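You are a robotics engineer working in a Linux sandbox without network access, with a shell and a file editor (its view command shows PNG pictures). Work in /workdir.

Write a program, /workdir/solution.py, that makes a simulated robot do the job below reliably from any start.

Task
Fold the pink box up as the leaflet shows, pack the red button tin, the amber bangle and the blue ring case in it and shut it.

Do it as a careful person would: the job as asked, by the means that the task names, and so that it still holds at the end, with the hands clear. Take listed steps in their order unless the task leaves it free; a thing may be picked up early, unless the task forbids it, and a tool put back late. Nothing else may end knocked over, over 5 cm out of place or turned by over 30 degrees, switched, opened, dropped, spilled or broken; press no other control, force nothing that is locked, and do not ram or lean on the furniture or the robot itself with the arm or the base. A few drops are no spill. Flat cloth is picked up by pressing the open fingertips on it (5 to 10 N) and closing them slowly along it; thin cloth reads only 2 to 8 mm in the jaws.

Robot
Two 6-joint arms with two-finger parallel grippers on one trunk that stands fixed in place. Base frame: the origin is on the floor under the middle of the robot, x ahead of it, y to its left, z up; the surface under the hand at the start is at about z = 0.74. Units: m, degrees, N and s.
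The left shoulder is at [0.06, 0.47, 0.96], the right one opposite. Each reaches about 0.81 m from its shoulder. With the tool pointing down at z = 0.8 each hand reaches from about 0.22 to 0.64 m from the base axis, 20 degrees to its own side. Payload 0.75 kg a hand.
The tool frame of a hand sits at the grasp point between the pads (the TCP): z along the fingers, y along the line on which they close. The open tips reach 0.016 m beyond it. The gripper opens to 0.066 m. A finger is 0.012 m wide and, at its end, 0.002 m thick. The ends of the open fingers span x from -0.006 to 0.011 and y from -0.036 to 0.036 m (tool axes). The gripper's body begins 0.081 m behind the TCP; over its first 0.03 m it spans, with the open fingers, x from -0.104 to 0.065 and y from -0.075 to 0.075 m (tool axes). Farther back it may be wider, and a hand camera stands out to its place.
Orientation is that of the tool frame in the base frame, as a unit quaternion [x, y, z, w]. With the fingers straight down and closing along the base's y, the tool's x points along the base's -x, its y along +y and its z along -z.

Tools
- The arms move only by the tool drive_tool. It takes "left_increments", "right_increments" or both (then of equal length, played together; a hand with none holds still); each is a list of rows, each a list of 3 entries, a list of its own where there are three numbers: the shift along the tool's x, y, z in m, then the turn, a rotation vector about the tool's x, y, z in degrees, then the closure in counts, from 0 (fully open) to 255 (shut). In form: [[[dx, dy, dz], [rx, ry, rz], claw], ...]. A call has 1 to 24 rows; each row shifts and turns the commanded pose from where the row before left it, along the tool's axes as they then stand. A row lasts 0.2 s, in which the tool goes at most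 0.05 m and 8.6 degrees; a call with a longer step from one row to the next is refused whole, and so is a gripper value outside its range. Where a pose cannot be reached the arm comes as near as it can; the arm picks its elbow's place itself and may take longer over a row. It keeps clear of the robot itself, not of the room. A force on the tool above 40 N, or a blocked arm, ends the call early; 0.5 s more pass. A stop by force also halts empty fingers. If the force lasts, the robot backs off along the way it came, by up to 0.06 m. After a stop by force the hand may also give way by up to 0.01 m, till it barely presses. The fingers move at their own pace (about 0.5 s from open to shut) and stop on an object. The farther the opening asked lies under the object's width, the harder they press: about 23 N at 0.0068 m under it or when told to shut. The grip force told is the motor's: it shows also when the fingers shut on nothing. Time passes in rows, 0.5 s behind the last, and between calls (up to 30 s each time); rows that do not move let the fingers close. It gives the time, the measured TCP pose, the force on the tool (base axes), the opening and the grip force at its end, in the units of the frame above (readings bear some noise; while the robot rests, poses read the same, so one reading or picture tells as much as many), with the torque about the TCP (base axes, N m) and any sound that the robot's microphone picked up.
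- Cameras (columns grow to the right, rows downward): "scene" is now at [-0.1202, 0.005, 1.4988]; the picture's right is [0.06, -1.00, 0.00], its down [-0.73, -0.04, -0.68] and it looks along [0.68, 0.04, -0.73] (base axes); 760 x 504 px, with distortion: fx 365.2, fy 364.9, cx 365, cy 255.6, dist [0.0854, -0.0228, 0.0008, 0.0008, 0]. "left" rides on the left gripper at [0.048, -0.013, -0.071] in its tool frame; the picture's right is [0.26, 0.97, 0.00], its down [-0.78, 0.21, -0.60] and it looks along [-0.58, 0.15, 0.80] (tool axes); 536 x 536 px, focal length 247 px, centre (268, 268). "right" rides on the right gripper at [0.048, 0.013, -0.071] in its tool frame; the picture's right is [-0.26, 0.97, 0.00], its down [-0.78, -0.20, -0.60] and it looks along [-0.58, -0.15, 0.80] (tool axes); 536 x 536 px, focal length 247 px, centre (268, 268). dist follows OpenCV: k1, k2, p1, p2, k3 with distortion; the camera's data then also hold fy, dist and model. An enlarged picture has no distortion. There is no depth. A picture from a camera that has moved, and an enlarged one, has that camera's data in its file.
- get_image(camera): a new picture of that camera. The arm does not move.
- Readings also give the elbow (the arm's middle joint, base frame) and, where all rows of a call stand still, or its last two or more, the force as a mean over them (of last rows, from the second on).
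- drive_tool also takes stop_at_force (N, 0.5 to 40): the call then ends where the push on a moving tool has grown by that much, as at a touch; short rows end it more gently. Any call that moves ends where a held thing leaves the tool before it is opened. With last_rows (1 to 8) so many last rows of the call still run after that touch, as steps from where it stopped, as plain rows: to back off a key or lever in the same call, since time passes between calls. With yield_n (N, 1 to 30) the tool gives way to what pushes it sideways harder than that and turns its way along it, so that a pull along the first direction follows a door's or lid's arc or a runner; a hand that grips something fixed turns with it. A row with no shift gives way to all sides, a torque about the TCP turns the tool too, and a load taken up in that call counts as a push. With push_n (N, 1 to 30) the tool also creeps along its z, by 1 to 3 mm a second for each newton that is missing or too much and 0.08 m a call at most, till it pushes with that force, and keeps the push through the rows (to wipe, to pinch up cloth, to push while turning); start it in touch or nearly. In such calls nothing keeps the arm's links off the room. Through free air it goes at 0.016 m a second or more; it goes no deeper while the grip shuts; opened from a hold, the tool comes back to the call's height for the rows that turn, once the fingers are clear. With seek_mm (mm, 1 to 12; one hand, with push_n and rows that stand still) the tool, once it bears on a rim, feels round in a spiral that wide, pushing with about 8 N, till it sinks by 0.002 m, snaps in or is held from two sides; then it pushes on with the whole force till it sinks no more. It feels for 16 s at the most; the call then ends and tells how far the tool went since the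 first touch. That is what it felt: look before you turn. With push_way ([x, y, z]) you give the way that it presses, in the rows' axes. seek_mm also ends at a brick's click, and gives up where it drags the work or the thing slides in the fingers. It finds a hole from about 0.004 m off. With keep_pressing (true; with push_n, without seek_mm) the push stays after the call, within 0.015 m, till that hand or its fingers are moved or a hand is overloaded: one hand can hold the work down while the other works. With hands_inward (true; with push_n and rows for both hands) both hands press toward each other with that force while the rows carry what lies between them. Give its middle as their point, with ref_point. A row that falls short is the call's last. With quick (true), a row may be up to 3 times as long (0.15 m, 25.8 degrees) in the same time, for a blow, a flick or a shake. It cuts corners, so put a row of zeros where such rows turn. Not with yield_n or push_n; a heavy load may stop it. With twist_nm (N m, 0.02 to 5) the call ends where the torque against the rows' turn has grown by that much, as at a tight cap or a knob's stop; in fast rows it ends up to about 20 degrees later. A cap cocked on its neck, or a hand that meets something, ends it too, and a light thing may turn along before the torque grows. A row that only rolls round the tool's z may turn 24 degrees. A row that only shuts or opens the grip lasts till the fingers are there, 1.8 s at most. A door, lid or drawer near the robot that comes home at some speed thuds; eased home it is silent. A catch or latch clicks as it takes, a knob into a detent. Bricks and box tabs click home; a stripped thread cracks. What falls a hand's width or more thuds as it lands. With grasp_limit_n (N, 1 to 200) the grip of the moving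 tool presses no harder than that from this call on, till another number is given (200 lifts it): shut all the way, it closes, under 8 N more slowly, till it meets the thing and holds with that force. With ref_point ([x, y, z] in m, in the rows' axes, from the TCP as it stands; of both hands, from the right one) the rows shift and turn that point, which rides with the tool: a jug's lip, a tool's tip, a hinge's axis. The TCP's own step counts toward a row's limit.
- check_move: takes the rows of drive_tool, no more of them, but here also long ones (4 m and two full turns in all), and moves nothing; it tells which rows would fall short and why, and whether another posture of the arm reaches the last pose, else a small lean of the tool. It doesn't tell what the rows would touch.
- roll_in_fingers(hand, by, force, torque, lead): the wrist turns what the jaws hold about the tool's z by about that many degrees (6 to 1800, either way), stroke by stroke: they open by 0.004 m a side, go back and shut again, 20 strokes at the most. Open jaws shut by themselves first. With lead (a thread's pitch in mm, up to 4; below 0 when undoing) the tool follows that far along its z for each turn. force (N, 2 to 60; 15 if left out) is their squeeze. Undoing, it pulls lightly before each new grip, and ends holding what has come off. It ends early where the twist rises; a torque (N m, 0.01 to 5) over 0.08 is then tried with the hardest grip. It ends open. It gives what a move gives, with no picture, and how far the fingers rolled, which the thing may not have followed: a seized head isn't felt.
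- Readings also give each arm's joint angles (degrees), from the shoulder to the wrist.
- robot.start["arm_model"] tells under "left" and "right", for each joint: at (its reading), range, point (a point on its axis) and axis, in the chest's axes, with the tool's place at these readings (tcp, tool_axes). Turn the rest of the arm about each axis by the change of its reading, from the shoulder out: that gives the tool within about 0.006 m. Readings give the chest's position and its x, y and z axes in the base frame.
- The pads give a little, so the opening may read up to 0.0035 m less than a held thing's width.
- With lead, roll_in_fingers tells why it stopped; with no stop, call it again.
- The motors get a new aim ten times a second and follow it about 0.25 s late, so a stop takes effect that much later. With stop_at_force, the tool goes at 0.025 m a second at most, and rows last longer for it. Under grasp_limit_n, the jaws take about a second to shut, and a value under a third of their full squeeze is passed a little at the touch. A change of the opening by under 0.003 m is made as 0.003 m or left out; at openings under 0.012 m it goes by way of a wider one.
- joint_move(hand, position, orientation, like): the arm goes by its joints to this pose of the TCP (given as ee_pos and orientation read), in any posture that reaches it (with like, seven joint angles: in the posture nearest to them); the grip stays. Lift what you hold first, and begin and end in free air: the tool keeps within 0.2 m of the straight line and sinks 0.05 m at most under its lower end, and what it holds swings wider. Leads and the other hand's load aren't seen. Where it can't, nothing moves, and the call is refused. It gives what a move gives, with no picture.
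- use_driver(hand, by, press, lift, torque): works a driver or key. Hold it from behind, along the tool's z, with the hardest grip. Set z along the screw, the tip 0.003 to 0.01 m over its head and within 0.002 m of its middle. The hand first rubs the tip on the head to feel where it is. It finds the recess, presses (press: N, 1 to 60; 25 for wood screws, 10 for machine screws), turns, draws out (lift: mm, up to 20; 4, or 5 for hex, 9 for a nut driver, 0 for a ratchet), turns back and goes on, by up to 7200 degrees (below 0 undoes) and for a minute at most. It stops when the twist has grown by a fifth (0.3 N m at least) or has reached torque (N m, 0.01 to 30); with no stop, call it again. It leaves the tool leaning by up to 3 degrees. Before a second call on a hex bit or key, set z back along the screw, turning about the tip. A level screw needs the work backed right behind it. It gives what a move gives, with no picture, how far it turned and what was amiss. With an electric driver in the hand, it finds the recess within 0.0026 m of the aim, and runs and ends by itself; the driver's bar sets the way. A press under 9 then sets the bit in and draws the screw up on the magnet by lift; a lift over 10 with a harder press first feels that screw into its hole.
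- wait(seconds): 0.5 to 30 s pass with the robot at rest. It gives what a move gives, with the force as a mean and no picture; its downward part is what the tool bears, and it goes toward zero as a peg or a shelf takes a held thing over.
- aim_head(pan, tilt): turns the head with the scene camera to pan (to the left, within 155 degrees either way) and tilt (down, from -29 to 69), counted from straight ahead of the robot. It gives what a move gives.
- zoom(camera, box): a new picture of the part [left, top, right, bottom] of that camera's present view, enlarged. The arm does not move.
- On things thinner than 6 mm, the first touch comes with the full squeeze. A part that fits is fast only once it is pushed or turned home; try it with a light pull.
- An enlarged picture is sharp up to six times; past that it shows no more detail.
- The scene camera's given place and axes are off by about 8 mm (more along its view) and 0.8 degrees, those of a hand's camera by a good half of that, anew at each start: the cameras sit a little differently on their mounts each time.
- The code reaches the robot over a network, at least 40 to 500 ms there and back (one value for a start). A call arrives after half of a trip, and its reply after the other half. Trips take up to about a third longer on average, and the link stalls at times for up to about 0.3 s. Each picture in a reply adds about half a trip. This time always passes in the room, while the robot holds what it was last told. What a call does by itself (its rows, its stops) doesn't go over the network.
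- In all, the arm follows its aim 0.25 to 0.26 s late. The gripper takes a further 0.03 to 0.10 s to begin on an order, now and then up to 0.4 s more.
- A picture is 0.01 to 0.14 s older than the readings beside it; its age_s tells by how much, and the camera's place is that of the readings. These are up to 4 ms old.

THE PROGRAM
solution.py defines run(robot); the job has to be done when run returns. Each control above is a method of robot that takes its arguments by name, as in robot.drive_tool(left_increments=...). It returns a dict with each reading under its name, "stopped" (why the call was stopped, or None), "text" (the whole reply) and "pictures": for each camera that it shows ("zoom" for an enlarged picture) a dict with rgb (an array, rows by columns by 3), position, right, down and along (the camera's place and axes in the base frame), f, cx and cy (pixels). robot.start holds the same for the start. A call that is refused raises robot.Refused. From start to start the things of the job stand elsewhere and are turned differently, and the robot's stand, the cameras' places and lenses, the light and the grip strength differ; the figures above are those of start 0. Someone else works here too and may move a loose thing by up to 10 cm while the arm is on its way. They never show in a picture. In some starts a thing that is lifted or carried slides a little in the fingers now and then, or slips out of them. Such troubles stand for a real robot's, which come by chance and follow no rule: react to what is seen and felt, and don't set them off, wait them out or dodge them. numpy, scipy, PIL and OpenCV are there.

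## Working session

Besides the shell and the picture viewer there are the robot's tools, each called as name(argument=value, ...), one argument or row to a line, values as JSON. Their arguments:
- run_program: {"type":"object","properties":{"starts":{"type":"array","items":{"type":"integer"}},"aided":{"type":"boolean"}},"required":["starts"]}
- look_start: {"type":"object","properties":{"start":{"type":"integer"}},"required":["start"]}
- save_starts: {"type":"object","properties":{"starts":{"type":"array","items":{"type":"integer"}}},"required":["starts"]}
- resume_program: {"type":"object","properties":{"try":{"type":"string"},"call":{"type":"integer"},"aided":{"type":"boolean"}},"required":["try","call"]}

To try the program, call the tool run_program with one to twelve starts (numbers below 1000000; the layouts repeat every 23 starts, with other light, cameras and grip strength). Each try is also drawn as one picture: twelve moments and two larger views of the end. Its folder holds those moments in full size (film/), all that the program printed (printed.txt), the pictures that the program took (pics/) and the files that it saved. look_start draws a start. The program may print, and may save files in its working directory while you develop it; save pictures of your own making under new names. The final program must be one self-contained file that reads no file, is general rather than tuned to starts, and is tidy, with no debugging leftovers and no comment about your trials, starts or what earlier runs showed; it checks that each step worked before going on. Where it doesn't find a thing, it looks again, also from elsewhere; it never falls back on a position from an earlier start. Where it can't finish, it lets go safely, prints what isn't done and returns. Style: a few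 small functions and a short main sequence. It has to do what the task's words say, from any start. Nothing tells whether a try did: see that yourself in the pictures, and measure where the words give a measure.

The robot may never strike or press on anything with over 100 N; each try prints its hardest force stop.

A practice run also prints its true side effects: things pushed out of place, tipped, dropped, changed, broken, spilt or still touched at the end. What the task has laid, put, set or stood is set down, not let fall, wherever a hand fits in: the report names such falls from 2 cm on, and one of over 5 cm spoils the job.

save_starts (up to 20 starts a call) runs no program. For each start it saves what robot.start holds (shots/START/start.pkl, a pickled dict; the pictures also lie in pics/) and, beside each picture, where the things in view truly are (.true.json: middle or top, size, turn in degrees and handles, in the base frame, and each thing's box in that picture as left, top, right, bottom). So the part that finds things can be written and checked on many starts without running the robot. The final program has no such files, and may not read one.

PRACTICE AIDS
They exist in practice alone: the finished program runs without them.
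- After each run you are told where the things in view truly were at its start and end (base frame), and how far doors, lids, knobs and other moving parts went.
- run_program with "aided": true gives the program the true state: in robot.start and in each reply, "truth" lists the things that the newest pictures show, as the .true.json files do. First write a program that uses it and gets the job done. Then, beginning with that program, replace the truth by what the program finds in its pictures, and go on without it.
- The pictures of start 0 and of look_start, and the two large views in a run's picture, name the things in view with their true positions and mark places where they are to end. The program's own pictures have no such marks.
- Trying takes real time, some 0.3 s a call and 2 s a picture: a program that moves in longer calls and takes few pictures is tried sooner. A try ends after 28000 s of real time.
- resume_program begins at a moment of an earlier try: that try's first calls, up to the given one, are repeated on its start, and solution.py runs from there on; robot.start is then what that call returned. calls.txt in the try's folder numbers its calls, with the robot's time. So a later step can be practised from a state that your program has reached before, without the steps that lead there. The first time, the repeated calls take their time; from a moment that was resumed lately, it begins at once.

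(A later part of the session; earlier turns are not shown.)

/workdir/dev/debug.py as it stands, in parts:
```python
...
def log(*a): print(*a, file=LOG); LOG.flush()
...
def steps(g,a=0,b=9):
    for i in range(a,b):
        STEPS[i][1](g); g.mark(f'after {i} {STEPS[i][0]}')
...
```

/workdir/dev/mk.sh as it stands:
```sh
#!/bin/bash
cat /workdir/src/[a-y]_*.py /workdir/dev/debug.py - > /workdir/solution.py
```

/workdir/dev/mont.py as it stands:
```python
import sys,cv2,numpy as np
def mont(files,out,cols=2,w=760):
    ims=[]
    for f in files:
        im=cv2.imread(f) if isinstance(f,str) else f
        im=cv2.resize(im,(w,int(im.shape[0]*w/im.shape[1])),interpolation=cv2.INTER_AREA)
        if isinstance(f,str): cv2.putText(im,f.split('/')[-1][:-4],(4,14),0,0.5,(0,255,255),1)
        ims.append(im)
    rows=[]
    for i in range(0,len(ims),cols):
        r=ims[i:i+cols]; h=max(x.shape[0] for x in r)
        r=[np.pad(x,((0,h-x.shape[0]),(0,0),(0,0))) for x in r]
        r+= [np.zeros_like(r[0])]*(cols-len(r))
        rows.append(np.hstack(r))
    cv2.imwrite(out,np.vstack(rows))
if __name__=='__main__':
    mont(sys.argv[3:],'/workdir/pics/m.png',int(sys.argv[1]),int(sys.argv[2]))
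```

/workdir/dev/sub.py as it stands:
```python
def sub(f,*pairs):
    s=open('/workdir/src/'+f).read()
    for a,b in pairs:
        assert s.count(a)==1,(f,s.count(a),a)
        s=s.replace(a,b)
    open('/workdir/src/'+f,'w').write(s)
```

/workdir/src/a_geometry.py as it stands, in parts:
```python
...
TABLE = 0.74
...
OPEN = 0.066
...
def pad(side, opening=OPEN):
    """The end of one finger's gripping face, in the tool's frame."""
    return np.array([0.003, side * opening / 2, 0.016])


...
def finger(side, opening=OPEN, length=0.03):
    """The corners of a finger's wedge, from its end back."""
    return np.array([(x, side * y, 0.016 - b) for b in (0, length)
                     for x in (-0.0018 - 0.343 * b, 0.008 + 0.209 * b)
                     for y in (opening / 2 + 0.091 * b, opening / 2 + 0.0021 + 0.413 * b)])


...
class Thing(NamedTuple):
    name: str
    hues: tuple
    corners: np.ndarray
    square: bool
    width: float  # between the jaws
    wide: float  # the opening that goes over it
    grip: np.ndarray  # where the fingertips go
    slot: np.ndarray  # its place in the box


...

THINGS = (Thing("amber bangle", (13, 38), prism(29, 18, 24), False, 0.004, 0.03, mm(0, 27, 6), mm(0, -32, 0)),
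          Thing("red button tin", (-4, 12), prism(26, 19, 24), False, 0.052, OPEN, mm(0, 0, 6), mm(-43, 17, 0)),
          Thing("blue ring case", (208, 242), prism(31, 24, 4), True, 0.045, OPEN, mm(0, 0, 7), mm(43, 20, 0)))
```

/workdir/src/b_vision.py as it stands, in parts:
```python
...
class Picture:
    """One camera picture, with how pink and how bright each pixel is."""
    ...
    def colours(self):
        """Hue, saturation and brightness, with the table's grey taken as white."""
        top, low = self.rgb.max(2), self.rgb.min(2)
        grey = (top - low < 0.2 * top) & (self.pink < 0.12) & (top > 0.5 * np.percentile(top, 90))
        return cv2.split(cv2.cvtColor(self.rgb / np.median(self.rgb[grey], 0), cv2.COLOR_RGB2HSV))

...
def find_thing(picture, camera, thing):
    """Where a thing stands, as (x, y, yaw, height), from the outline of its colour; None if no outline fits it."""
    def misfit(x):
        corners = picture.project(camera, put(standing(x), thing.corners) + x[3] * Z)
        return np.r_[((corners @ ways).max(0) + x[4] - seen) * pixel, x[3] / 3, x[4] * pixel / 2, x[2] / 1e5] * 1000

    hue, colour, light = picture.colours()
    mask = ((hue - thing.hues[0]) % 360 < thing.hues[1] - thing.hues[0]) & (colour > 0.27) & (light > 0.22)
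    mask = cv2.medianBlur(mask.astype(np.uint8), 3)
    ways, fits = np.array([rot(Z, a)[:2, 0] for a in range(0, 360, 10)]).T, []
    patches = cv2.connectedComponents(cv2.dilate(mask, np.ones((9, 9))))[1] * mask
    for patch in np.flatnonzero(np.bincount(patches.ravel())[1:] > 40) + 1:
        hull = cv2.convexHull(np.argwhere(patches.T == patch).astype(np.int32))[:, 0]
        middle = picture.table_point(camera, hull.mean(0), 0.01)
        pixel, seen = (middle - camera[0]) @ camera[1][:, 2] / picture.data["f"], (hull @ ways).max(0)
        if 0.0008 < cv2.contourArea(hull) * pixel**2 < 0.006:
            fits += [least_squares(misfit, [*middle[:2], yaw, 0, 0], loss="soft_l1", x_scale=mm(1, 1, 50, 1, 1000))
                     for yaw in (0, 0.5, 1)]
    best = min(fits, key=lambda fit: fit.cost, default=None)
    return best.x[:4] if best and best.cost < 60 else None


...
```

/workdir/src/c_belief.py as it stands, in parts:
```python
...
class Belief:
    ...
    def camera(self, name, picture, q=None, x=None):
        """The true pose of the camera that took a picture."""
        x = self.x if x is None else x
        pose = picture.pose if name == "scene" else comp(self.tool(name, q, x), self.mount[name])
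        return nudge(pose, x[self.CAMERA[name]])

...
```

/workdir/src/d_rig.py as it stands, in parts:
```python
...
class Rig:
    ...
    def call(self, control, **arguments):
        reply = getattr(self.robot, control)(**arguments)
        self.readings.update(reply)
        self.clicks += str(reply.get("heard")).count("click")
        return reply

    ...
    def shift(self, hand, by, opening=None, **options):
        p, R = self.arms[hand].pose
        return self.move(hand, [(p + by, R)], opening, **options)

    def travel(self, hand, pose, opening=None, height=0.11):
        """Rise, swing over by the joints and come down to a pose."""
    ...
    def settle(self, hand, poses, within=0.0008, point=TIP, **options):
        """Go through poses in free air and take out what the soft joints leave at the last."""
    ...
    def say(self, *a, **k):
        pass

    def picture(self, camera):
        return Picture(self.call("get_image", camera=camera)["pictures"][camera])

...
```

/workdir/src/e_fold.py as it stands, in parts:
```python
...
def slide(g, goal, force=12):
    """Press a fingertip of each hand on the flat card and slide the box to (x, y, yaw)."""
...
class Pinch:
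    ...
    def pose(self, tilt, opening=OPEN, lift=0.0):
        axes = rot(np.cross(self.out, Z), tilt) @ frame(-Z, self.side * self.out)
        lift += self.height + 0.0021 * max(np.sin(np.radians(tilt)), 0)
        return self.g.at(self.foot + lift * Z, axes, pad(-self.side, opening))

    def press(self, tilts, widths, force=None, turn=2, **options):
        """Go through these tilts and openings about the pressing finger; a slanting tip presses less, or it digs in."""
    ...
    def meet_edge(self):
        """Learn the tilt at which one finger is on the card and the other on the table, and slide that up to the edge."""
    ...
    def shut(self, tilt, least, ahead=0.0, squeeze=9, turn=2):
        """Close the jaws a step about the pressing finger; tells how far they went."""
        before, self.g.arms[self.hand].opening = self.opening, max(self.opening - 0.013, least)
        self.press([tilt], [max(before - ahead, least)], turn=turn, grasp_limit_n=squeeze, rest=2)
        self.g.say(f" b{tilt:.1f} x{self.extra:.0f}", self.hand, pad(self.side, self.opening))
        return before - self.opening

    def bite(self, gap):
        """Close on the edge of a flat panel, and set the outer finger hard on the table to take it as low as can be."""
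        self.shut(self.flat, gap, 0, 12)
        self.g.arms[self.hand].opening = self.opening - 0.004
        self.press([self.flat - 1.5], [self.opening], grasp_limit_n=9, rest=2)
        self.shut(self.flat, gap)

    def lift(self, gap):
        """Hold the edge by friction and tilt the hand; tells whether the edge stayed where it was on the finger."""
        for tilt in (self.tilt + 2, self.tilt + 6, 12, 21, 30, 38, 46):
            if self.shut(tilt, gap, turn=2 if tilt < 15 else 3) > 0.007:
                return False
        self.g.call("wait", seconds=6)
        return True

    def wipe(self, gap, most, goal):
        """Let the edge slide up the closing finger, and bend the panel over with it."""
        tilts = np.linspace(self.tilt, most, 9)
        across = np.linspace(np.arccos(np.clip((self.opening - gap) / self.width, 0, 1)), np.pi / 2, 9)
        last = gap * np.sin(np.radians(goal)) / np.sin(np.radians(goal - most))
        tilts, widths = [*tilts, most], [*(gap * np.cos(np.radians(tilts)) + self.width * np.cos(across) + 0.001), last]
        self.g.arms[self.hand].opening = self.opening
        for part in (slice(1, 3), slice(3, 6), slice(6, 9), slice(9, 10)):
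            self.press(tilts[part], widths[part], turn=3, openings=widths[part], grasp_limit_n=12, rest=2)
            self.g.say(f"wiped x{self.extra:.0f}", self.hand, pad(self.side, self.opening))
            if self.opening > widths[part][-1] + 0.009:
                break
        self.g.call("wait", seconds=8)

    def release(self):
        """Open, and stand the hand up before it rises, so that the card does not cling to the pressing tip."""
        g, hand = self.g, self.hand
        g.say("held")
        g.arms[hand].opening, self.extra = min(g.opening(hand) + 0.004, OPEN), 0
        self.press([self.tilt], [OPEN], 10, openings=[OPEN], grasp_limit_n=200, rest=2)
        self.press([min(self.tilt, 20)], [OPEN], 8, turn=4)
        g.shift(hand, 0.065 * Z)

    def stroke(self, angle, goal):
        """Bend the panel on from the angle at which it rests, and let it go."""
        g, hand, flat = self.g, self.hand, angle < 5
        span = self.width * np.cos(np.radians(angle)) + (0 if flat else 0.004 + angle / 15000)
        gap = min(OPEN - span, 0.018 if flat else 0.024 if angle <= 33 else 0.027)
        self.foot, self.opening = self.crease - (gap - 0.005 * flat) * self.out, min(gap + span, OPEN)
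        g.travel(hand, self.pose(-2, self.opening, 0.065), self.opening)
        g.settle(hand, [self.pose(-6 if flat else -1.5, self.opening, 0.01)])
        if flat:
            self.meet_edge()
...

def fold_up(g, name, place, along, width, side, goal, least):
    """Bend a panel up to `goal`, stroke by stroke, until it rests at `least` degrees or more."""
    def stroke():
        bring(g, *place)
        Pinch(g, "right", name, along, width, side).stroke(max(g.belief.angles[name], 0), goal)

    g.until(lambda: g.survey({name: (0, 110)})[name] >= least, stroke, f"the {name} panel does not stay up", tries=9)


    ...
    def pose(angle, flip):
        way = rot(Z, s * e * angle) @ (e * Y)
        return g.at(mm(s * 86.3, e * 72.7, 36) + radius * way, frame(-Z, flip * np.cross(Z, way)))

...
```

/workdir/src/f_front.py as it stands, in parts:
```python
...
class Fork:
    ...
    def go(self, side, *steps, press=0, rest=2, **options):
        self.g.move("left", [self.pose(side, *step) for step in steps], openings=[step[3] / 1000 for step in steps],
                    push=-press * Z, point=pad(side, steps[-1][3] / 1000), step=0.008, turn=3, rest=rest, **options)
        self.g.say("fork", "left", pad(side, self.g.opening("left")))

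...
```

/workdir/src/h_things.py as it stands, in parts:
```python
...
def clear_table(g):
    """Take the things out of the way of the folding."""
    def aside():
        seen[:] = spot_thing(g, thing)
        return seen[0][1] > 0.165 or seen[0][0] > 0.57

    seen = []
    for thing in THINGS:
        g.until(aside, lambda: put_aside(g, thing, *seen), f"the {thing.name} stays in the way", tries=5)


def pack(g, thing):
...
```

resume_program(
  try="073_start0",
  call=511,
  aided=true,
)

```text
start 0: the program ran to its end; ended at 2355 s after 505 calls; force stops 8, the hardest at 52 N; side effects: none; picture: runs/082_start0/film.png
truly, at the start (base frame, m): pink box middle [0.363, -0.201, 0.741], turned -179.0 degrees; red button tin middle [0.335, 0.09, 0.749], turned -156.0 degrees; pink box inside top [0.363, -0.202, 0.742], turned -179.0 degrees; amber bangle middle [0.491, 0.152, 0.749], turned -136.0 degrees; blue ring case middle [0.355, 0.227, 0.752], turned 24.0 degrees; pink box front wall middle [0.362, -0.099, 0.741], turned to -0.0 degrees (shut 90.0, open 0.0); pink box wall top middle [0.361, -0.069, 0.741], turned to -0.0 degrees (shut 90.0, open 0.0); pink box right front ear middle [0.249, -0.1, 0.741], turned to -0.0 degrees (shut 90.0, open 0.0); pink box inner wall middle [0.361, -0.041, 0.741], turned to -0.0 degrees (shut 90.0, open 0.0); pink box right side middle [0.251, -0.202, 0.741], turned to -0.0 degrees (shut 90.0, open 0.0); pink box left front ear middle [0.474, -0.097, 0.741], turned to -0.0 degrees (shut 90.0, open 0.0); pink box left side middle [0.476, -0.199, 0.741], turned to -0.0 degrees (shut 90.0, open 0.0); pink box back wall middle [0.365, -0.303, 0.741], turned to -0.0 degrees (shut 90.0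, open 0.0); pink box right back ear middle [0.253, -0.304, 0.741], turned to 0.0 degrees (shut 90.0, open 0.0); pink box left back ear middle [0.477, -0.3, 0.741], turned to 0.0 degrees (shut 90.0, open 0.0); pink box lid middle [0.366, -0.4, 0.741], turned to 0.0 degrees (shut 90.0, open 0.0)
truly, at the end (base frame, m): pink box middle [0.358, -0.011, 0.741], turned 178.0 degrees; red button tin middle [0.523, 0.292, 0.749], turned -156.0 degrees; pink box inside top [0.358, -0.012, 0.743], turned 178.0 degrees; amber bangle middle [0.481, 0.193, 0.749], turned -140.0 degrees; blue ring case middle [0.355, 0.227, 0.752], turned 24.0 degrees; small folded orange t-shirt middle [0.34, 0.385, 0.771], turned -89.0 degrees; small folded blue t-shirt middle [0.343, 0.389, 0.75], turned -91.0 degrees; pink box lid flap middle [0.35, -0.3, 0.753], turned to 31.5 degrees (shut 90.0, open 0.0); pink box right lid wing middle [0.27, -0.212, 0.761], turned to 90.1 degrees (shut 90.0, open 0.0); pink box lid middle [0.352, -0.21, 0.741], turned to -0.0 degrees (shut 90.0, open 0.0); pink box left lid wing middle [0.432, -0.216, 0.761], turned to 96.7 degrees (shut 90.0, open 0.0); pink box wall top middle [0.36, 0.062, 0.794], turned to 82.5 degrees (shut 90.0, open 0.0); pink box right front ear middle [0.303, 0.063, 0.768], turned to 89.6 degrees (shut 90.0, open 0.0); pink box front wall middle [0.36, 0.065, 0.768], turned to 89.5 degrees (shut 90.0, open 0.0); pink box inner wall middle [0.36, 0.059, 0.769], turned to 96.7 degrees (shut 90.0, open 0.0); pink box right back ear middle [0.298, -0.085, 0.768], turned to 84.6 degrees (shut 90.0, open 0.0)
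truly, parts that move: pink box front wall turns from 90 (shut) to 0 (open) degrees: -0 at the start, -0 to 89.5 on the way, 89.5 at the end; pink box wall top turns from 90 (shut) to 0 (open) degrees: -0 at the start, -0 to 82.5 on the way, 82.5 at the end; pink box right front ear turns from 90 (shut) to 0 (open) degrees: -0 at the start, -0 to 89.6 on the way, 89.6 at the end; pink box inner wall turns from 90 (shut) to 0 (open) degrees: -0 at the start, -0 to 96.7 on the way, 96.7 at the end; pink box right side turns from 90 (shut) to 0 (open) degrees: -0 at the start, -0 to 89.4 on the way, 89.4 at the end; pink box left front ear turns from 90 (shut) to 0 (open) degrees: -0 at the start, -0 to -0 on the way, -0 at the end; pink box left side turns from 90 (shut) to 0 (open) degrees: -0 at the start, -0 to 89 on the way, 88.9 at the end; pink box back wall turns from 90 (shut) to 0 (open) degrees: -0 at the start, -0.3 to 0.3 on the way, -0 at the end
```

```bash
cd /workdir && d=$(ls -d runs/* | tail -1); grep -v -e felt -e ' b[-0-9]' -e wiped -e held -e 'measured.*[0-9]  at' -e slid -e pressed $d/log.txt | cut -c1-135 | head -100
```

```text
512 measured 464 0.97 0.000 <nW 1/0> at[395 -14   0]  box[ 4 -1  1]-0 
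535 measured 469 0.97 0.000 <nW 6/5> at[393 -15   1]  box[ 4 -1  1]-0 
553 measured 426 0.97 0.000 <nW 28/26> at[391 -16   2] nW=26 box[ 4 -1  1]-0 
573 measured 432 0.97 0.000 <nW 42/40> at[389 -16   3] nW=40 box[ 4 -1  1]-1 
   STOP 583 stopped in row 2 (right hand): the force on the tool passed its limit at 44 N (the readings are from after the
583 TROUBLE an arm met something nW=58 box[ 3 -2  1]-1 
593 measured 433 0.97 0.000 <nW 42/40> at[391 -15   3] nW=40 box[ 3 -1  1]0 
   STOP 601 stopped in row 2 (right hand): the force on the tool passed its limit at 47 N (the readings are from after the
601 TROUBLE an arm met something nW=40 box[ 3 -1  1]0 
611 measured 425 0.97 0.000 <nW 42/40> at[393 -13   3]  box[ 4 -1  1]-0 
   STOP 621 stopped in row 2 (right hand): the force on the tool passed its limit at 46 N (the readings are from after the
621 TROUBLE an arm met something nW=59 box[ 3 -1  1]-0 
631 measured 427 0.97 0.000 <nW 42/40> at[396 -11   3] nW=40 box[ 4 -1  1]-0 
   STOP 641 stopped in row 1 (right hand): the force on the tool passed its limit at 47 N (the readings are from after the
641 TROUBLE an arm met something nW=60 box[ 3 -1  1]-0 
651 measured 438 0.97 0.000 <nW 42/40> at[399  -9   4] nW=40 box[ 3 -1  1]0 
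   STOP 661 stopped in row 2 (right hand): the force on the tool passed its limit at 47 N (the readings are from after the
661 TROUBLE an arm met something nW=60 box[ 3 -1  1]-1 
671 measured 430 0.97 0.000 <nW 42/40> at[401  -7   4] nW=40 box[ 4 -1  1]-0 
695 measured 459 0.97 0.000 <nW 92/91> at[396 -11   0] nW=91 box[ 4 -1  1]0 
696 measured 483 0.97 0.000 <fW -0/0> at[396 -11   0]  box[ 4 -1  1]0 
728 measured 357 0.96 0.000 <fW 11/11> at[349 -12  -2]  box[3 0 1]0 
745 measured 323 0.95 0.000 <fW 16/16> at[344 -13  -4] fW=16 box[ 4 -1  1]-0 
759 measured 325 0.93 0.000 <fW 24/24> at[338 -14  -7] fW=24 box[ 3 -1  1]-0 
791 measured 330 0.95 0.000 <fW 26/25> at[346 -14  -3]  box[ 3 -1  1]-0 
812 measured 323 0.93 0.000 <fW 36/36> at[335 -18  -6] fW=36 box[3 0 1]-0 
838 measured 328 0.96 0.000 <fW 81/81> at[345 -14  -4] fW=81 box[ 3 -1  1]-0 
853 measured 329 0.95 0.000 <fW 97/97> at[341 -17  -3] fW=97 box[ 3 -1  1]-1 
854 measured 339 0.95 0.000 <flap 1/0> at[341 -17  -3]  box[ 3 -1  1]-1 
881 measured 325 0.96 0.000 <flap 27/24> at[341 -18  -3] flap=24 box[ 3 -1  1]0 
911 measured 451 0.96 0.000 <flap 34/31> at[352  -6  -1] flap=31 box[ 3 -1  1]-0 
925 measured 457 0.97 0.000 <flap 34/31> at[353  -7  -1] flap=31 box[ 3 -1  1]-0 
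   STOP 935 stopped in row 1 (right hand): the force on the tool passed its limit at 47 N (the readings are from after the
935 TROUBLE an arm met something flap=32 box[ 3 -2  1]-0 
944 measured 460 0.97 0.000 <flap 34/32> at[354  -6  -1]  box[ 2 -1  1]-0 
955 measured 452 0.97 0.000 <flap 34/31> at[354  -8  -1] flap=31 box[3 0 1]0 
966 measured 452 0.97 0.000 <flap 34/31> at[354  -8  -1] flap=31 box[ 3 -1  1]0 
980 measured 457 0.96 0.000 <flap 34/32> at[354  -9  -1] flap=32 box[ 3 -1  1]-1 
   STOP 989 stopped in row 2 (right hand): the force on the tool passed its limit at 52 N (the readings are from after the
989 TROUBLE an arm met something flap=31 box[ 3 -3  1]-1 
998 measured 463 0.97 0.000 <flap 34/31> at[354 -10  -1]  box[ 3 -1  1]-1 
   STOP 1007 stopped in row 2 (right hand): the force on the tool passed its limit at 48 N (the readings are from after the
1007 TROUBLE an arm met something flap=32 box[ 3 -2  1]-1 
1016 measured 451 0.97 0.000 <flap 34/32> at[355 -10  -1]  box[ 3 -1  1]-1 
^^^
  File "solution.py", line 1531, in steps
    STEPS[i][1](g); g.mark(f'after {i} {STEPS[i][0]}')
    ~~~~~~~~~~~^^^
  File "solution.py", line 1054, in fold_wings_and_flap
    fold_up(g, "flap", (0.35, -0.01), 0, 0.0443, -1, 108, 45)
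    ~~~~~~~^^^^^^^^^^^^^^^^^^^^^^^^^^^^^^^^^^^^^^^^^^^^^^^^^^
  File "solution.py", line 1042, in fold_up
    g.until(lambda: g.survey({name: (0, 110)})[name] >= least, stroke, f"the {name} panel does not stay up", tries=9)
    ~~~~~~~^^^^^^^^^^^^^^^^^^^^^^^^^^^^^^^^^^^^^^^^^^^^^^^^^^^^^^^^^^^^^^^^^^^^^^^^^^^^^^^^^^^^^^^^^^^^^^^^^^^^^^^^^^
  File "solution.py", line 818, in until
    raise Trouble(failure)
<run_path>.Trouble: the flap panel does not stay up

== mark end call 1016 t 2354.6
```

```bash
cd /workdir && d=$(ls -d runs/* | tail -1); awk '($1>=553 && $1<=583) || ($1>=728 && $1<=812) || ($1>=881 && $1<=935)' $d/log.txt | grep -v -e felt -e slid -e pressed | sed 's/ box.*//' | cut -c1-100
```

```text
553 measured 426 0.97 0.000 <nW 28/26> at[391 -16   2] nW=26
560  b1.8 x6 r [-122.7 -219.7    3.3] F[ 5.  5. 10.] op54/6 
561  b3.8 x7 r [-122.1 -220.8    5.1] F[ 2.  1. 21.] op50/8 nW=30
562  b7.8 x8 r [-121.4 -220.6    8. ] F[ 1.  2. 19.] op48/9 nW=34
563  b12.0 x8 r [-120.1 -220.6   11.3] F[ 1.  3. 21.] op47/9 nW=40
564  b21.0 x4 r [-116.9 -220.5   17.3] F[-2.  2. 24.] op46/8 nW=50
565  b30.0 x0 r [-112.5 -220.    23. ] F[-4.  0. 23.] op44/8 nW=60
566  b38.0 x-3 r [-109.7 -219.7   27. ] F[-6. -1. 20.] op40/8 nW=68
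567  b46.0 x-3 r [-107.4 -219.5   29. ] F[-5. -1. 17.] op36/8 nW=72
568 held    
573 measured 432 0.97 0.000 <nW 42/40> at[389 -16   3] nW=40
580 wiped x3 r [-121.  -219.7   14.5] F[-1.  2. 15.] op58/0 
581 wiped x-6 r [-109.5 -219.1   26.7] F[-9. -2. 29.] op50/11 nW=63
582 held    
583 TROUBLE an arm met something nW=58
728 measured 357 0.96 0.000 <fW 11/11> at[349 -12  -2] 
736  b0.0 x-1 r [ 126.2 -217.     2.2] F[ 2.  1. 14.] op64/8 
737  b2.0 x0 r [ 126.3 -217.1    4.3] F[ 1.  1. 19.] op64/8 fW=14
738  b6.0 x-0 r [ 125.1 -217.3    8.6] F[ 1.  1. 22.] op63/8 fW=20
739  b12.0 x1 r [ 123.1 -217.7   14.7] F[ 3.  1. 19.] op62/8 fW=29
740  b21.0 x6 r [ 114.6 -220.2   20.5] F[ 5.  2. 14.] op52/5 fW=36
740 held    
745 measured 323 0.95 0.000 <fW 16/16> at[344 -13  -4] fW=16
749  b1.1 x-2 r [ 125.9 -216.5    3.1] F[ 2.  1. 14.] op63/9 
750  b3.1 x-1 r [ 125.6 -216.6    5.1] F[ 0. -0. 19.] op63/8 fW=19
751  b7.1 x-1 r [ 124.7 -216.8    9.4] F[-2. -0. 22.] op62/9 fW=25
752  b12.0 x2 r [ 122.7 -217.2   14.5] F[ 1.  1. 17.] op61/9 fW=32
753  b21.0 x2 r [ 117.4 -217.6   22.6] F[ 2.  2. 19.] op59/7 fW=45
754  b30.0 x8 r [ 106.4 -220.4   24.8] F[ 5.  1. 10.] op47/2 fW=43
754 held    
759 measured 325 0.93 0.000 <fW 24/24> at[338 -14  -7] fW=24
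760 measured 325 0.93 0.000  at[338 -14  -7] 
769 measured 404 0.96 0.000  at[352  -9  -1] 
777  b1.8 x-2 r [ 122.8 -215.8    3.9] F[ 0.  0. 14.] op63/9 
778  b3.8 x1 r [ 122.4 -216.1    6.2] F[ 1.  0. 17.] op62/7 fW=28
779  b7.8 x3 r [ 120.9 -216.1   10.1] F[ 2.  1. 19.] op61/8 fW=34
780  b12.0 x4 r [ 119.  -216.2   14.3] F[ 4.  2. 20.] op60/7 fW=40
781  b21.0 x8 r [ 111.3 -218.    20.9] F[ 6.  3. 13.] op51/6 fW=52
782 wiped x4 r [  98.4 -220.    20.3] F[ 1.  0. 24.] op41/0 fW=25
783 wiped x3 r [  84.1 -221.2   17.8] F[ 4.  1. 17.] op27/0 
784 wiped x-0 r [  70.3 -221.8   10.5] F[ 4. -1. 20.] op12/0 
785 wiped x1 r [  65.4 -221.9    5.4] F[ 5.  0. 15.] op5/0 
786 held    
791 measured 330 0.95 0.000 <fW 26/25> at[346 -14  -3] 
799  b1.8 x-0 r [ 122.2 -216.3    4.1] F[-0. -0. 17.] op61/9 
800  b3.8 x1 r [ 122.1 -216.4    6. ] F[ 1.  2. 19.] op61/7 fW=29
801  b7.8 x4 r [ 120.2 -216.5    9.5] F[ 3.  2. 17.] op60/8 fW=35
802  b12.0 x5 r [ 118.2 -216.9   14.4] F[ 2.  2. 19.] op58/9 fW=42
803  b21.0 x8 r [ 111.2 -218.4   20.7] F[ 5.  3. 14.] op51/6 fW=54
804  b30.0 x8 r [ 102.5 -221.4   22.6] F[ 8.  2. 15.] op42/6 fW=58
805 wiped x7 r [  97.5 -222.9   23. ] F[ 8.  3. 18.] op38/7 
806 wiped x1 r [  94.5 -223.6   26. ] F[ 8. -0. 24.] op37/10 fW=65
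807 held    
812 measured 323 0.93 0.000 <fW 36/36> at[335 -18  -6] fW=36
881 measured 325 0.96 0.000 <flap 27/24> at[341 -18  -3] flap=24
882 measured 336 0.95 0.000  at[341 -18  -3] 
890 measured 446 0.96 0.000  at[352 -12  -1] 
897  b1.8 x4 r [  -6.1 -311.8    3.9] F[ 4.  4. 14.] op55/7 
898  b3.8 x4 r [  -6.5 -311.5    5.6] F[ 1.  2. 21.] op55/9 flap=27
899  b7.8 x5 r [  -6.9 -310.6    8.9] F[ 1.  1. 20.] op54/9 flap=32
900  b12.0 x3 r [  -6.9 -309.4   12.3] F[-0. -0. 23.] op53/9 flap=38
901  b21.0 x0 r [  -7.1 -305.2   19.7] F[-1. -2. 23.] op51/9 flap=50
902  b30.0 x-3 r [  -7.4 -301.1   24.5] F[-2. -5. 23.] op46/8 flap=60
903  b38.0 x-3 r [  -8.  -296.8   26. ] F[-2. -5. 16.] op38/9 
904 wiped x-8 r [  -7.7 -298.7   23. ] F[-3. -6. 27.] op38/11 flap=56
905 wiped x-8 r [  -7.7 -301.3   19.2] F[-5. -7. 24.] op38/12 flap=49
906 held    
911 measured 451 0.96 0.000 <flap 34/31> at[352  -6  -1] flap=31
918 wiped x-1 r [  -5.4 -311.8    8.1] F[-1. -0. 16.] op59/0 
919 wiped x-5 r [  -5.4 -308.2   13.6] F[-4. -6. 26.] op55/11 flap=40
920 held    
925 measured 457 0.97 0.000 <flap 34/31> at[353  -7  -1] flap=31
932 wiped x0 r [  -5.7 -312.4    7.7] F[-0. -0. 15.] op59/0 
933 wiped x-3 r [  -5.8 -308.4   13.4] F[-3. -6. 25.] op55/11 flap=40
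934 held    
935 TROUBLE an arm met something flap=32
```

```bash
cd /workdir && python3 - <<'E'
s=open('src/e_fold.py').read()
a=s.index("    def lift(self, gap):"); b=s.index("def fold_up(")
s=s[:a]+'''    def lift(self, gap):
        """Hold the edge by friction and tilt the hand, for as long as the edge stays on the finger."""
        for tilt in (self.tilt + 2, self.tilt + 6, 12, 21, 30, 38, 46):
            if self.shut(tilt, gap, 0, *((9, 2) if tilt < 15 else (7, 3))) > 0.0105:
                return
        self.g.call("wait", seconds=6)

    def wipe(self, gap, angle, goal):
        """Let the edge slide up the closing finger and bend the panel over with it; tells whether it would slide."""
        most = min(goal - 90, 46)
        tilts, across = np.linspace(self.tilt, most, 7), np.radians(np.linspace(max(angle, 57), 90, 7))
        last = gap * np.sin(np.radians(goal)) / np.sin(np.radians(goal - most))
        tilts, widths = [*tilts, most], [*(gap * np.cos(np.radians(tilts)) + self.width * np.cos(across) + 0.001), last]
        self.g.arms[self.hand].opening = self.opening
        for part in (slice(0, 1), slice(1, 3), slice(3, 5), slice(5, 7), slice(7, 8)):
            self.press(tilts[part], widths[part], turn=3, openings=widths[part], grasp_limit_n=12, rest=3)
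            self.g.say(f"wiped x{self.extra:.0f}", self.hand, pad(self.side, self.opening))
            if self.opening > widths[part][-1] + 0.006:
                break
        self.g.call("wait", seconds=8)
        return self.tilt > 5

    def release(self):
        """Open, and stand the hand up before it rises, so that the card does not cling to the pressing tip."""
        g, hand = self.g, self.hand
        g.say("held")
        self.extra = 0
        self.press([self.tilt], [self.opening], 8, rest=0)
        g.arms[hand].opening = min(self.opening + 0.004, OPEN)
        self.press([self.tilt], [OPEN], 8, openings=[OPEN], grasp_limit_n=200, rest=2)
        self.press([min(self.tilt, 20)], [OPEN], 8, turn=4)
        g.shift(hand, 0.065 * Z)

    def stroke(self, angle, goal):
        """Bend the panel on from the angle at which it rests, and let it go."""
        g, hand, flat = self.g, self.hand, angle < 5
        span = self.width * np.cos(np.radians(angle)) + (0 if flat else 0.004 + angle / 15000)
        gap = min(OPEN - span, 0.018 if flat else 0.024)
        self.foot, self.opening = self.crease - (gap - 0.005 * flat) * self.out, min(gap + span, OPEN)
        g.travel(hand, self.pose(-2, self.opening, 0.065), self.opening)
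        g.settle(hand, [self.pose(-6 if flat else -1.5, self.opening, 0.01)])
        if flat:
            self.meet_edge()
        self.press([self.flat + min(angle / 5, 3)], [self.opening], step=0.002)
        if flat:
            self.bite(gap)
        elif angle < 30:
            self.shut(self.tilt, gap, 0.004)
        if angle < 30 or not self.wipe(gap, angle, goal):
            self.lift(gap)
        self.release()


'''+s[b:]
open('src/e_fold.py','w').write(s)
E
dev/mk.sh <<'E'
def main(g):
    steps(g,6,9)
E
cat > dev/brief.sh <<'E'
#!/bin/bash
# brief.sh [run]: the log without the fine steps
cd /workdir; d=${1:-$(ls -d runs/* | tail -1)}
grep -v -e felt -e ' b[-0-9]' -e wiped -e held -e 'measured.*[0-9]  at' -e slid -e pressed -e looked $d/log.txt | cut -c1-${2:-135}
E
cat > dev/part.sh <<'E'
#!/bin/bash
# part.sh from to [run]: the log between two calls
cd /workdir; d=${3:-$(ls -d runs/* | tail -1)}
awk -v a=$1 -v b=$2 '{n=($1=="STOP"||$1=="TEXT")?$2:$1} n+0>=a && n+0<=b' $d/log.txt | grep -v -e felt -e slid -e pressed | cut -c1-125
E
chmod +x dev/*.sh
```

```text
(no output)
```

resume_program(
  try="073_start0",
  call=511,
  aided=true,
)

```text
start 0: the program ran to its end; ended at 1868 s after 309 calls; force stops 0; side effects: none; picture: runs/083_start0/film.png
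truly, at the start (base frame, m): pink box middle [0.363, -0.201, 0.741], turned -179.0 degrees; red button tin middle [0.335, 0.09, 0.749], turned -156.0 degrees; pink box inside top [0.363, -0.202, 0.742], turned -179.0 degrees; amber bangle middle [0.491, 0.152, 0.749], turned -136.0 degrees; blue ring case middle [0.355, 0.227, 0.752], turned 24.0 degrees; pink box front wall middle [0.362, -0.099, 0.741], turned to -0.0 degrees (shut 90.0, open 0.0); pink box wall top middle [0.361, -0.069, 0.741], turned to -0.0 degrees (shut 90.0, open 0.0); pink box right front ear middle [0.249, -0.1, 0.741], turned to -0.0 degrees (shut 90.0, open 0.0); pink box inner wall middle [0.361, -0.041, 0.741], turned to -0.0 degrees (shut 90.0, open 0.0); pink box right side middle [0.251, -0.202, 0.741], turned to -0.0 degrees (shut 90.0, open 0.0); pink box left front ear middle [0.474, -0.097, 0.741], turned to -0.0 degrees (shut 90.0, open 0.0); pink box left side middle [0.476, -0.199, 0.741], turned to -0.0 degrees (shut 90.0, open 0.0); pink box back wall middle [0.365, -0.303, 0.741], turned to -0.0 degrees (shut 90.0, open 0.0); pink box right back ear middle [0.253, -0.304, 0.741], turned to 0.0 degrees (shut 90.0, open 0.0); pink box left back ear middle [0.477, -0.3, 0.741], turned to 0.0 degrees (shut 90.0, open 0.0); pink box lid middle [0.366, -0.4, 0.741], turned to 0.0 degrees (shut 90.0, open 0.0)
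truly, at the end (base frame, m): pink box middle [0.354, 0.033, 0.741], turned 179.0 degrees; red button tin middle [0.31, 0.05, 0.752], turned -155.0 degrees; pink box inside top [0.354, 0.032, 0.742], turned 179.0 degrees; amber bangle middle [0.352, 0.002, 0.751], turned -171.0 degrees; blue ring case middle [0.355, 0.227, 0.752], turned 24.0 degrees; small folded orange t-shirt middle [0.34, 0.385, 0.771], turned -89.0 degrees; small folded blue t-shirt middle [0.343, 0.389, 0.75], turned -91.0 degrees; pink box wall top middle [0.355, 0.106, 0.794], turned to 82.4 degrees (shut 90.0, open 0.0); pink box front wall middle [0.355, 0.109, 0.768], turned to 89.5 degrees (shut 90.0, open 0.0); pink box inner wall middle [0.355, 0.103, 0.769], turned to 96.7 degrees (shut 90.0, open 0.0); pink box lid flap middle [0.351, -0.25, 0.759], turned to 54.8 degrees (shut 90.0, open 0.0); pink box left side middle [0.441, 0.032, 0.768], turned to 88.9 degrees (shut 90.0, open 0.0); pink box right lid wing middle [0.267, -0.169, 0.761], turned to 84.0 degrees (shut 90.0, open 0.0); pink box lid middle [0.352, -0.166, 0.741], turned to -0.0 degrees (shut 90.0, open 0.0); pink box left lid wing middle [0.433, -0.171, 0.761], turned to 94.2 degrees (shut 90.0, open 0.0); pink box right side middle [0.267, 0.034, 0.768], turned to 89.3 degrees (shut 90.0, open 0.0)
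truly, parts that move: pink box front wall turns from 90 (shut) to 0 (open) degrees: -0 at the start, -0 to 89.5 on the way, 89.5 at the end; pink box wall top turns from 90 (shut) to 0 (open) degrees: -0 at the start, -0 to 82.4 on the way, 82.4 at the end; pink box right front ear turns from 90 (shut) to 0 (open) degrees: -0 at the start, -0 to 89.6 on the way, 89.6 at the end; pink box inner wall turns from 90 (shut) to 0 (open) degrees: -0 at the start, -0 to 96.7 on the way, 96.7 at the end; pink box right side turns from 90 (shut) to 0 (open) degrees: -0 at the start, -0 to 89.3 on the way, 89.3 at the end; pink box left front ear turns from 90 (shut) to 0 (open) degrees: -0 at the start, -0 to -0 on the way, -0 at the end; pink box left side turns from 90 (shut) to 0 (open) degrees: -0 at the start, -0 to 89 on the way, 88.9 at the end; pink box back wall turns from 90 (shut) to 0 (open) degrees: -0 at the start, -0.1 to 0.5 on the way, 0 at the end
```

```bash
cd /workdir && dev/brief.sh | head -110
```

```text
512 measured 464 0.97 0.000 <nW 1/0> at[395 -14   0]  box[ 4 -1  1]-0 
539 measured 409 0.97 0.000 <nW 26/24> at[394 -14   2] nW=24 box[ 3 -1  1]0 
560 measured 421 0.97 0.000 <nW 50/48> at[391 -15   2] nW=48 box[ 4 -1  1]-0 
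577 measured 475 0.97 0.000 <nW 82/81> at[390 -15   2] nW=81 box[ 3 -2  1]-0 
595 measured 477 0.97 0.000 <nW 86/84> at[388 -16   2] nW=84 box[ 4 -1  1]-0 
596 measured 487 0.97 0.000 <fW -0/0> at[388 -16   2]  box[ 4 -1  1]-0 
629 measured 314 0.95 0.000 <fW 0/0> at[345 -10  -2]  box[ 3 -1  1]-1 
654 measured 312 0.93 0.000 <fW 11/10> at[336 -15  -5]  box[ 3 -1  1]-0 
690 measured 313 0.94 0.000 <fW 35/42> at[345  -8  -4] fW=42 box[ 3 -1  1]-1 
724 measured 348 0.96 0.000 <fW 95/94> at[347 -13  -1] fW=94 box[3 0 1]-0 
725 measured 361 0.96 0.000 <flap 1/0> at[347 -13  -1]  box[3 0 1]-0 
751 measured 383 0.96 0.000 <flap 27/24> at[348  -6  -1] flap=24 box[ 2 -1  1]0 
771 measured 437 0.96 0.000 <flap 56/55> at[347  -5  -1] flap=55 box[3 0 1]0 
== mark after 6 the wings and the flap call 771 t 1775.7
784 spotted amber bangle [477 192   3   0] err[-4. -1.] -37 tilt0  box[2 0 1]-1 
786 over amber bangle [478 193  -3   0] err[-3. -0.] -43 tilt0  box[2 0 1]-1 
789 picked  l [109.9 187.5   3.7] F[-1.  0.  3.] op4/23  box[2 0 1]-1 
791 set     l [-2.6 -5.   5.7] F[-2.  3.  5.] op4/23  box[3 0 1]-1 
796 spotted amber bangle [353   0   4   0] err[1. 0.] -5 tilt0  box[3 0 1]-1 
798 spotted red button tin [518 290  -1   0] err[-5. -2.] -25 tilt0  box[3 0 1]-1 
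800 over red button tin [521 291  59   0] err[-2. -1.] 35 tilt0  box[3 0 1]-1 
805 picked  l [167.5 261.9   5.4] F[ 1. -1.  6.] op50/17  box[3 0 1]-1 
807 set     l [-43.8  16.   10.5] F[-1.  3. 10.] op50/16  box[3 0 1]-1 
TEPS[i][1](g); g.mark(f'after {i} {STEPS[i][0]}')
    ~~~~~~~~~~~^^^
  File "solution.py", line 1449, in pack_things
    pack(g, thing)
    ~~~~^^^^^^^^^^
  File "solution.py", line 1443, in pack
    g.until(inside, put_in, f"the {thing.name} does not go in", tries=6)
    ~~~~~~~^^^^^^^^^^^^^^^^^^^^^^^^^^^^^^^^^^^^^^^^^^^^^^^^^^^^^^^^^^^^^
  File "solution.py", line 816, in until
    while not done():
              ~~~~^^
  File "solution.py", line 1431, in inside
    seen[:] = spot_thing(g, thing)
              ~~~~~~~~~~^^^^^^^^^^
  File "solution.py", line 1330, in spot_thing
    raise Trouble(f"the {thing.name} is not to be seen")
<run_path>.Trouble: the red button tin is not to be seen

== mark end call 820 t 1867.9
```

```bash
cd /workdir && d=runs/083_start0; f=$(ls $d/pics/*.png | tail -7); echo $f; python3 dev/mont.py 3 520 $(echo $f | cut -d' ' -f2-7)
```

```text
runs/083_start0/pics/873_left.png runs/083_start0/pics/884_zoom.png runs/083_start0/pics/885_zoom.png runs/083_start0/pics/888_left.png runs/083_start0/pics/890_left.png runs/083_start0/pics/892_left.png runs/083_start0/pics/894_left.png
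```

View /workdir/pics/m.png

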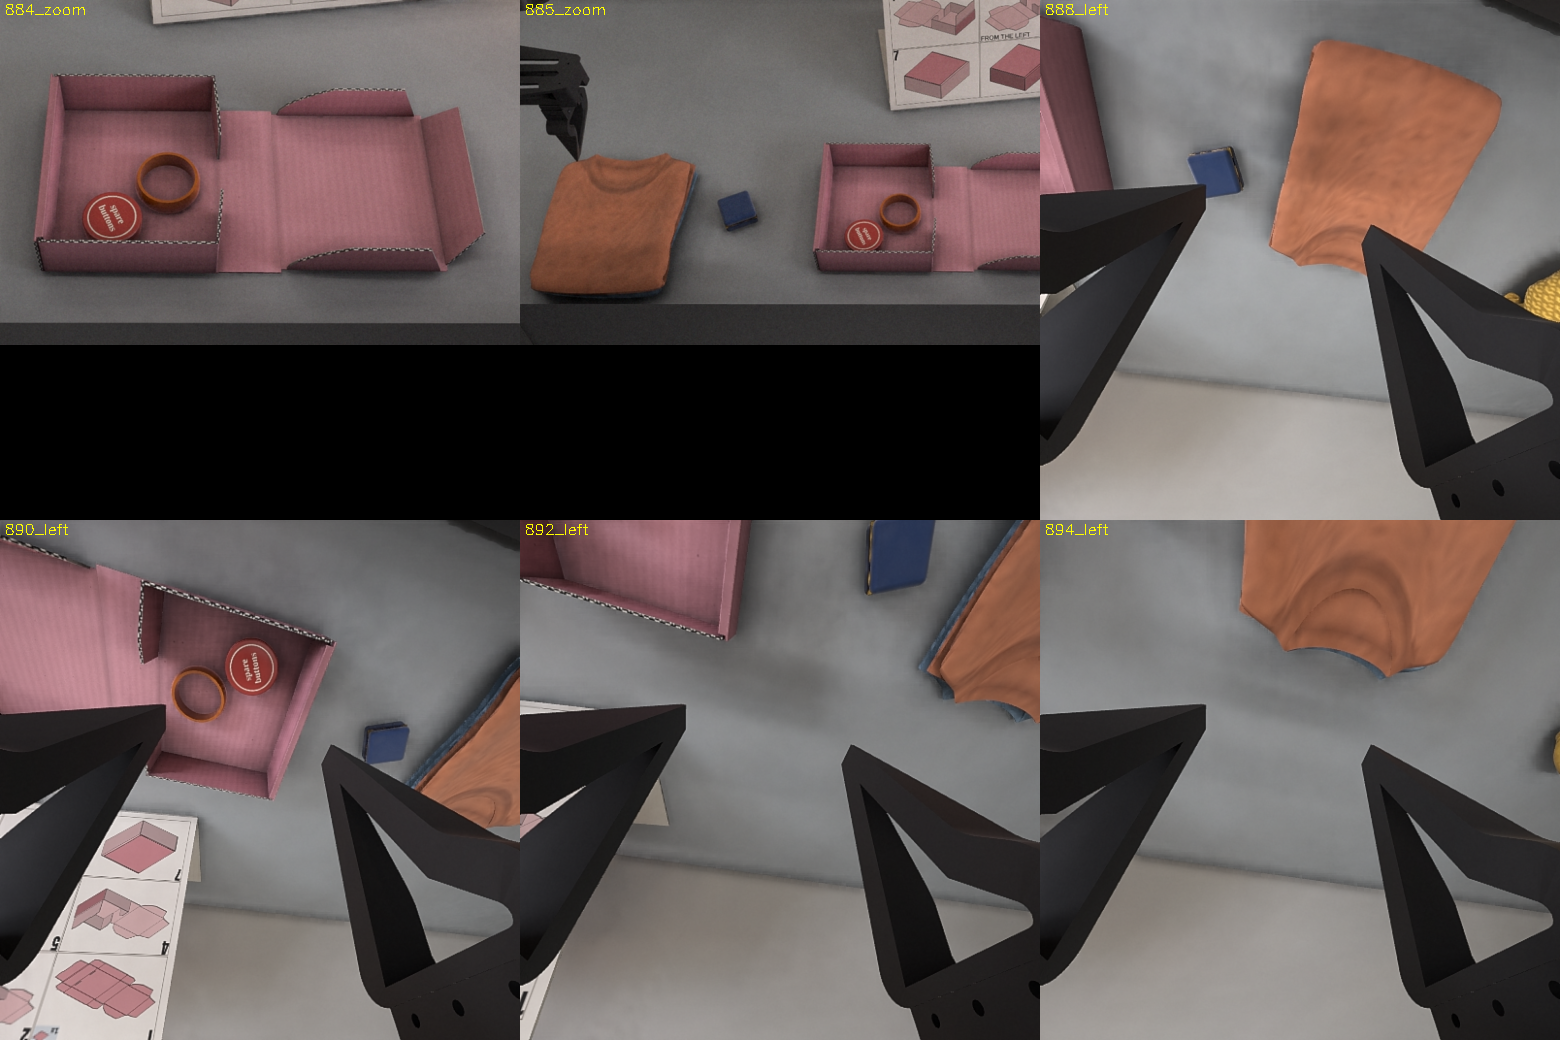

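```bash
cd /workdir && cat dev/env.py | head -30; cat > dev/t13.py <<'E'
exec(open('dev/env.py').read())
from PIL import Image
ims=[]
for f in ('runs/083_start0/pics/885_zoom.png','runs/083_start0/pics/890_left.png'):
    d=dict(rgb=np.array(Image.open(f).convert('RGB')),position=[0,0,0],along=[0,0,1],down=[0,1,0]); p=Picture(d)
    h,s,v=p.colours(); h=(h+180)%360-180
    box=(slice(190,380),slice(420,640)) if 'zoom' in f else (slice(50,290),slice(130,350))
    a=np.clip((h[box]+25)*5,0,255).astype(np.uint8); b=np.clip(s[box]*255,0,255).astype(np.uint8)
    m=(((h-(-4))%360<16)&(s>0.27)&(v>0.22))[box]
    ims.append(cv2.resize(np.hstack([cv2.applyColorMap(a,cv2.COLORMAP_JET),cv2.applyColorMap(b,cv2.COLORMAP_JET),np.dstack([m*255]*3).astype(np.uint8)]),(1320,400)))
cv2.imwrite('pics/m.png',np.vstack(ims))
E
python3 dev/t13.py
```

```text
import os,json,sys,glob;os.chdir('/tmp')
for f in sorted(glob.glob('/workdir/src/[a-y]_*.py'))+['/workdir/dev/debug.py']: exec(compile(open(f).read(),f,'exec'))
os.chdir('/workdir'); sys.path.insert(0,'/workdir/dev')
from mont import mont
def load(f):
    c=json.load(open(f+'.json')); c={k:(np.array(v) if isinstance(v,list) else v) for k,v in c.items()}
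    c['rgb']=cv2.imread(f+'.png')[...,::-1].copy(); return c
def body(op=OPEN):
    def box(x0,x1,y0,y1,b0,b1):
        g=np.stack(np.meshgrid(np.linspace(x0,x1,int((x1-x0)/6)+2),np.linspace(y0,y1,int((y1-y0)/6)+2),np.linspace(b0,b1,int((b1-b0)/6)+2)),-1).reshape(-1,3); g[:,2]=16-g[:,2]; return g/1000
    P={'rail':box(-35,35,-77,77,90,140),'cube':box(30,66,-20,20,68,100),'d405':box(-118,-35,-25,25,120,180),'wrist':box(-35,35,-35,35,140,250)}
    P['fing']=np.vstack([finger(s,op,l)[4:] for s in(1,-1) for l in np.arange(0.001,0.075,0.004)])
    return P
def gap(A,B,oa=0,ob=0):
    from scipy.spatial import cKDTree
    a,b=body(oa),body(ob); r=min((cKDTree(put(A,p)).query(put(B,q))[0].min(),k,l) for k,p in a.items() for l,q in b.items()); return round(r[0]*1000),r[1],r[2]
def cardgap(A,ang,op=0,skip=()):
    from scipy.spatial import cKDTree
    out={}
    for k,T in panel_poses(ang).items():
        if k in skip: continue
        o=PANELS[k][3]; c=o.mean(0); t=cKDTree(put(T,np.vstack([c+(RIMS[k][0]-c)*f for f in np.linspace(0.05,1,12)])))
        for l,q in body(op).items():
            d=t.query(put(A,q))[0].min()*1000
            if d<8: out[short(k)+':'+l]=round(d)
    return out
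```

View /workdir/pics/m.png

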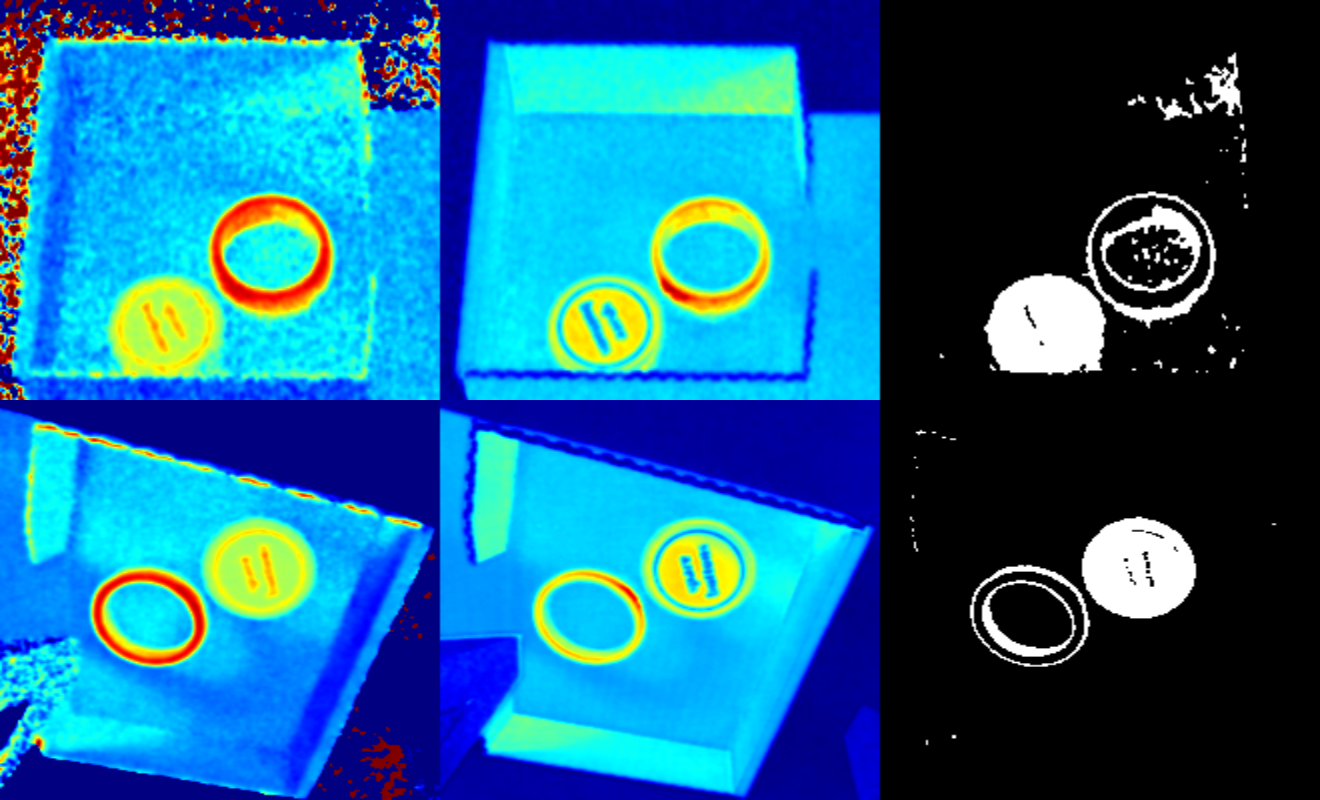

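```bash
cd /workdir && python3 - <<'E'
import sys; sys.path.insert(0,'dev')
from sub import sub
sub('a_geometry.py',
("    hues: tuple\n","    hues: tuple\n    colour: float  # its least saturation\n"),
('(13, 38), prism','(13, 38), 0.42, prism'),
('(-4, 12), prism','(-2, 13), 0.27, prism'),
('(208, 242), prism','(208, 242), 0.27, prism'))
sub('b_vision.py',
("""(colour > 0.27) & (light > 0.22)
    mask = cv2.medianBlur(mask.astype(np.uint8), 3)
""","""(colour > thing.colour) & (light > 0.22)
    mask = cv2.medianBlur(mask.astype(np.uint8), 3)
    if thing.width > 0.02:
        size = int(0.012 * picture.data["f"] * -camera[1][2, 2] / (camera[0][2] - TABLE)) | 1
        for step, size in ((cv2.MORPH_CLOSE, 3), (cv2.MORPH_OPEN, size)):
            mask = cv2.morphologyEx(mask, step, cv2.getStructuringElement(cv2.MORPH_ELLIPSE, (size, size)))
"""))
sub('h_things.py',("""    for thing in THINGS:
        pack(g, thing)""","""    for thing in THINGS * 2:
        pack(g, thing)"""))
E
ls dev/t*.py shots | head -50; grep -l find_thing dev/*.py
```

```text
dev/t1.py
dev/t10.py
dev/t11.py
dev/t12.py
dev/t13.py
dev/t2.py
dev/t3.py
dev/t4.py
dev/t5.py
dev/t6.py
dev/t7.py
dev/t8.py
dev/t9.py
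dev/trial.py

shots:
0
1
10
11
2
3
4
5
6
7
8
9
dev/t10.py
```

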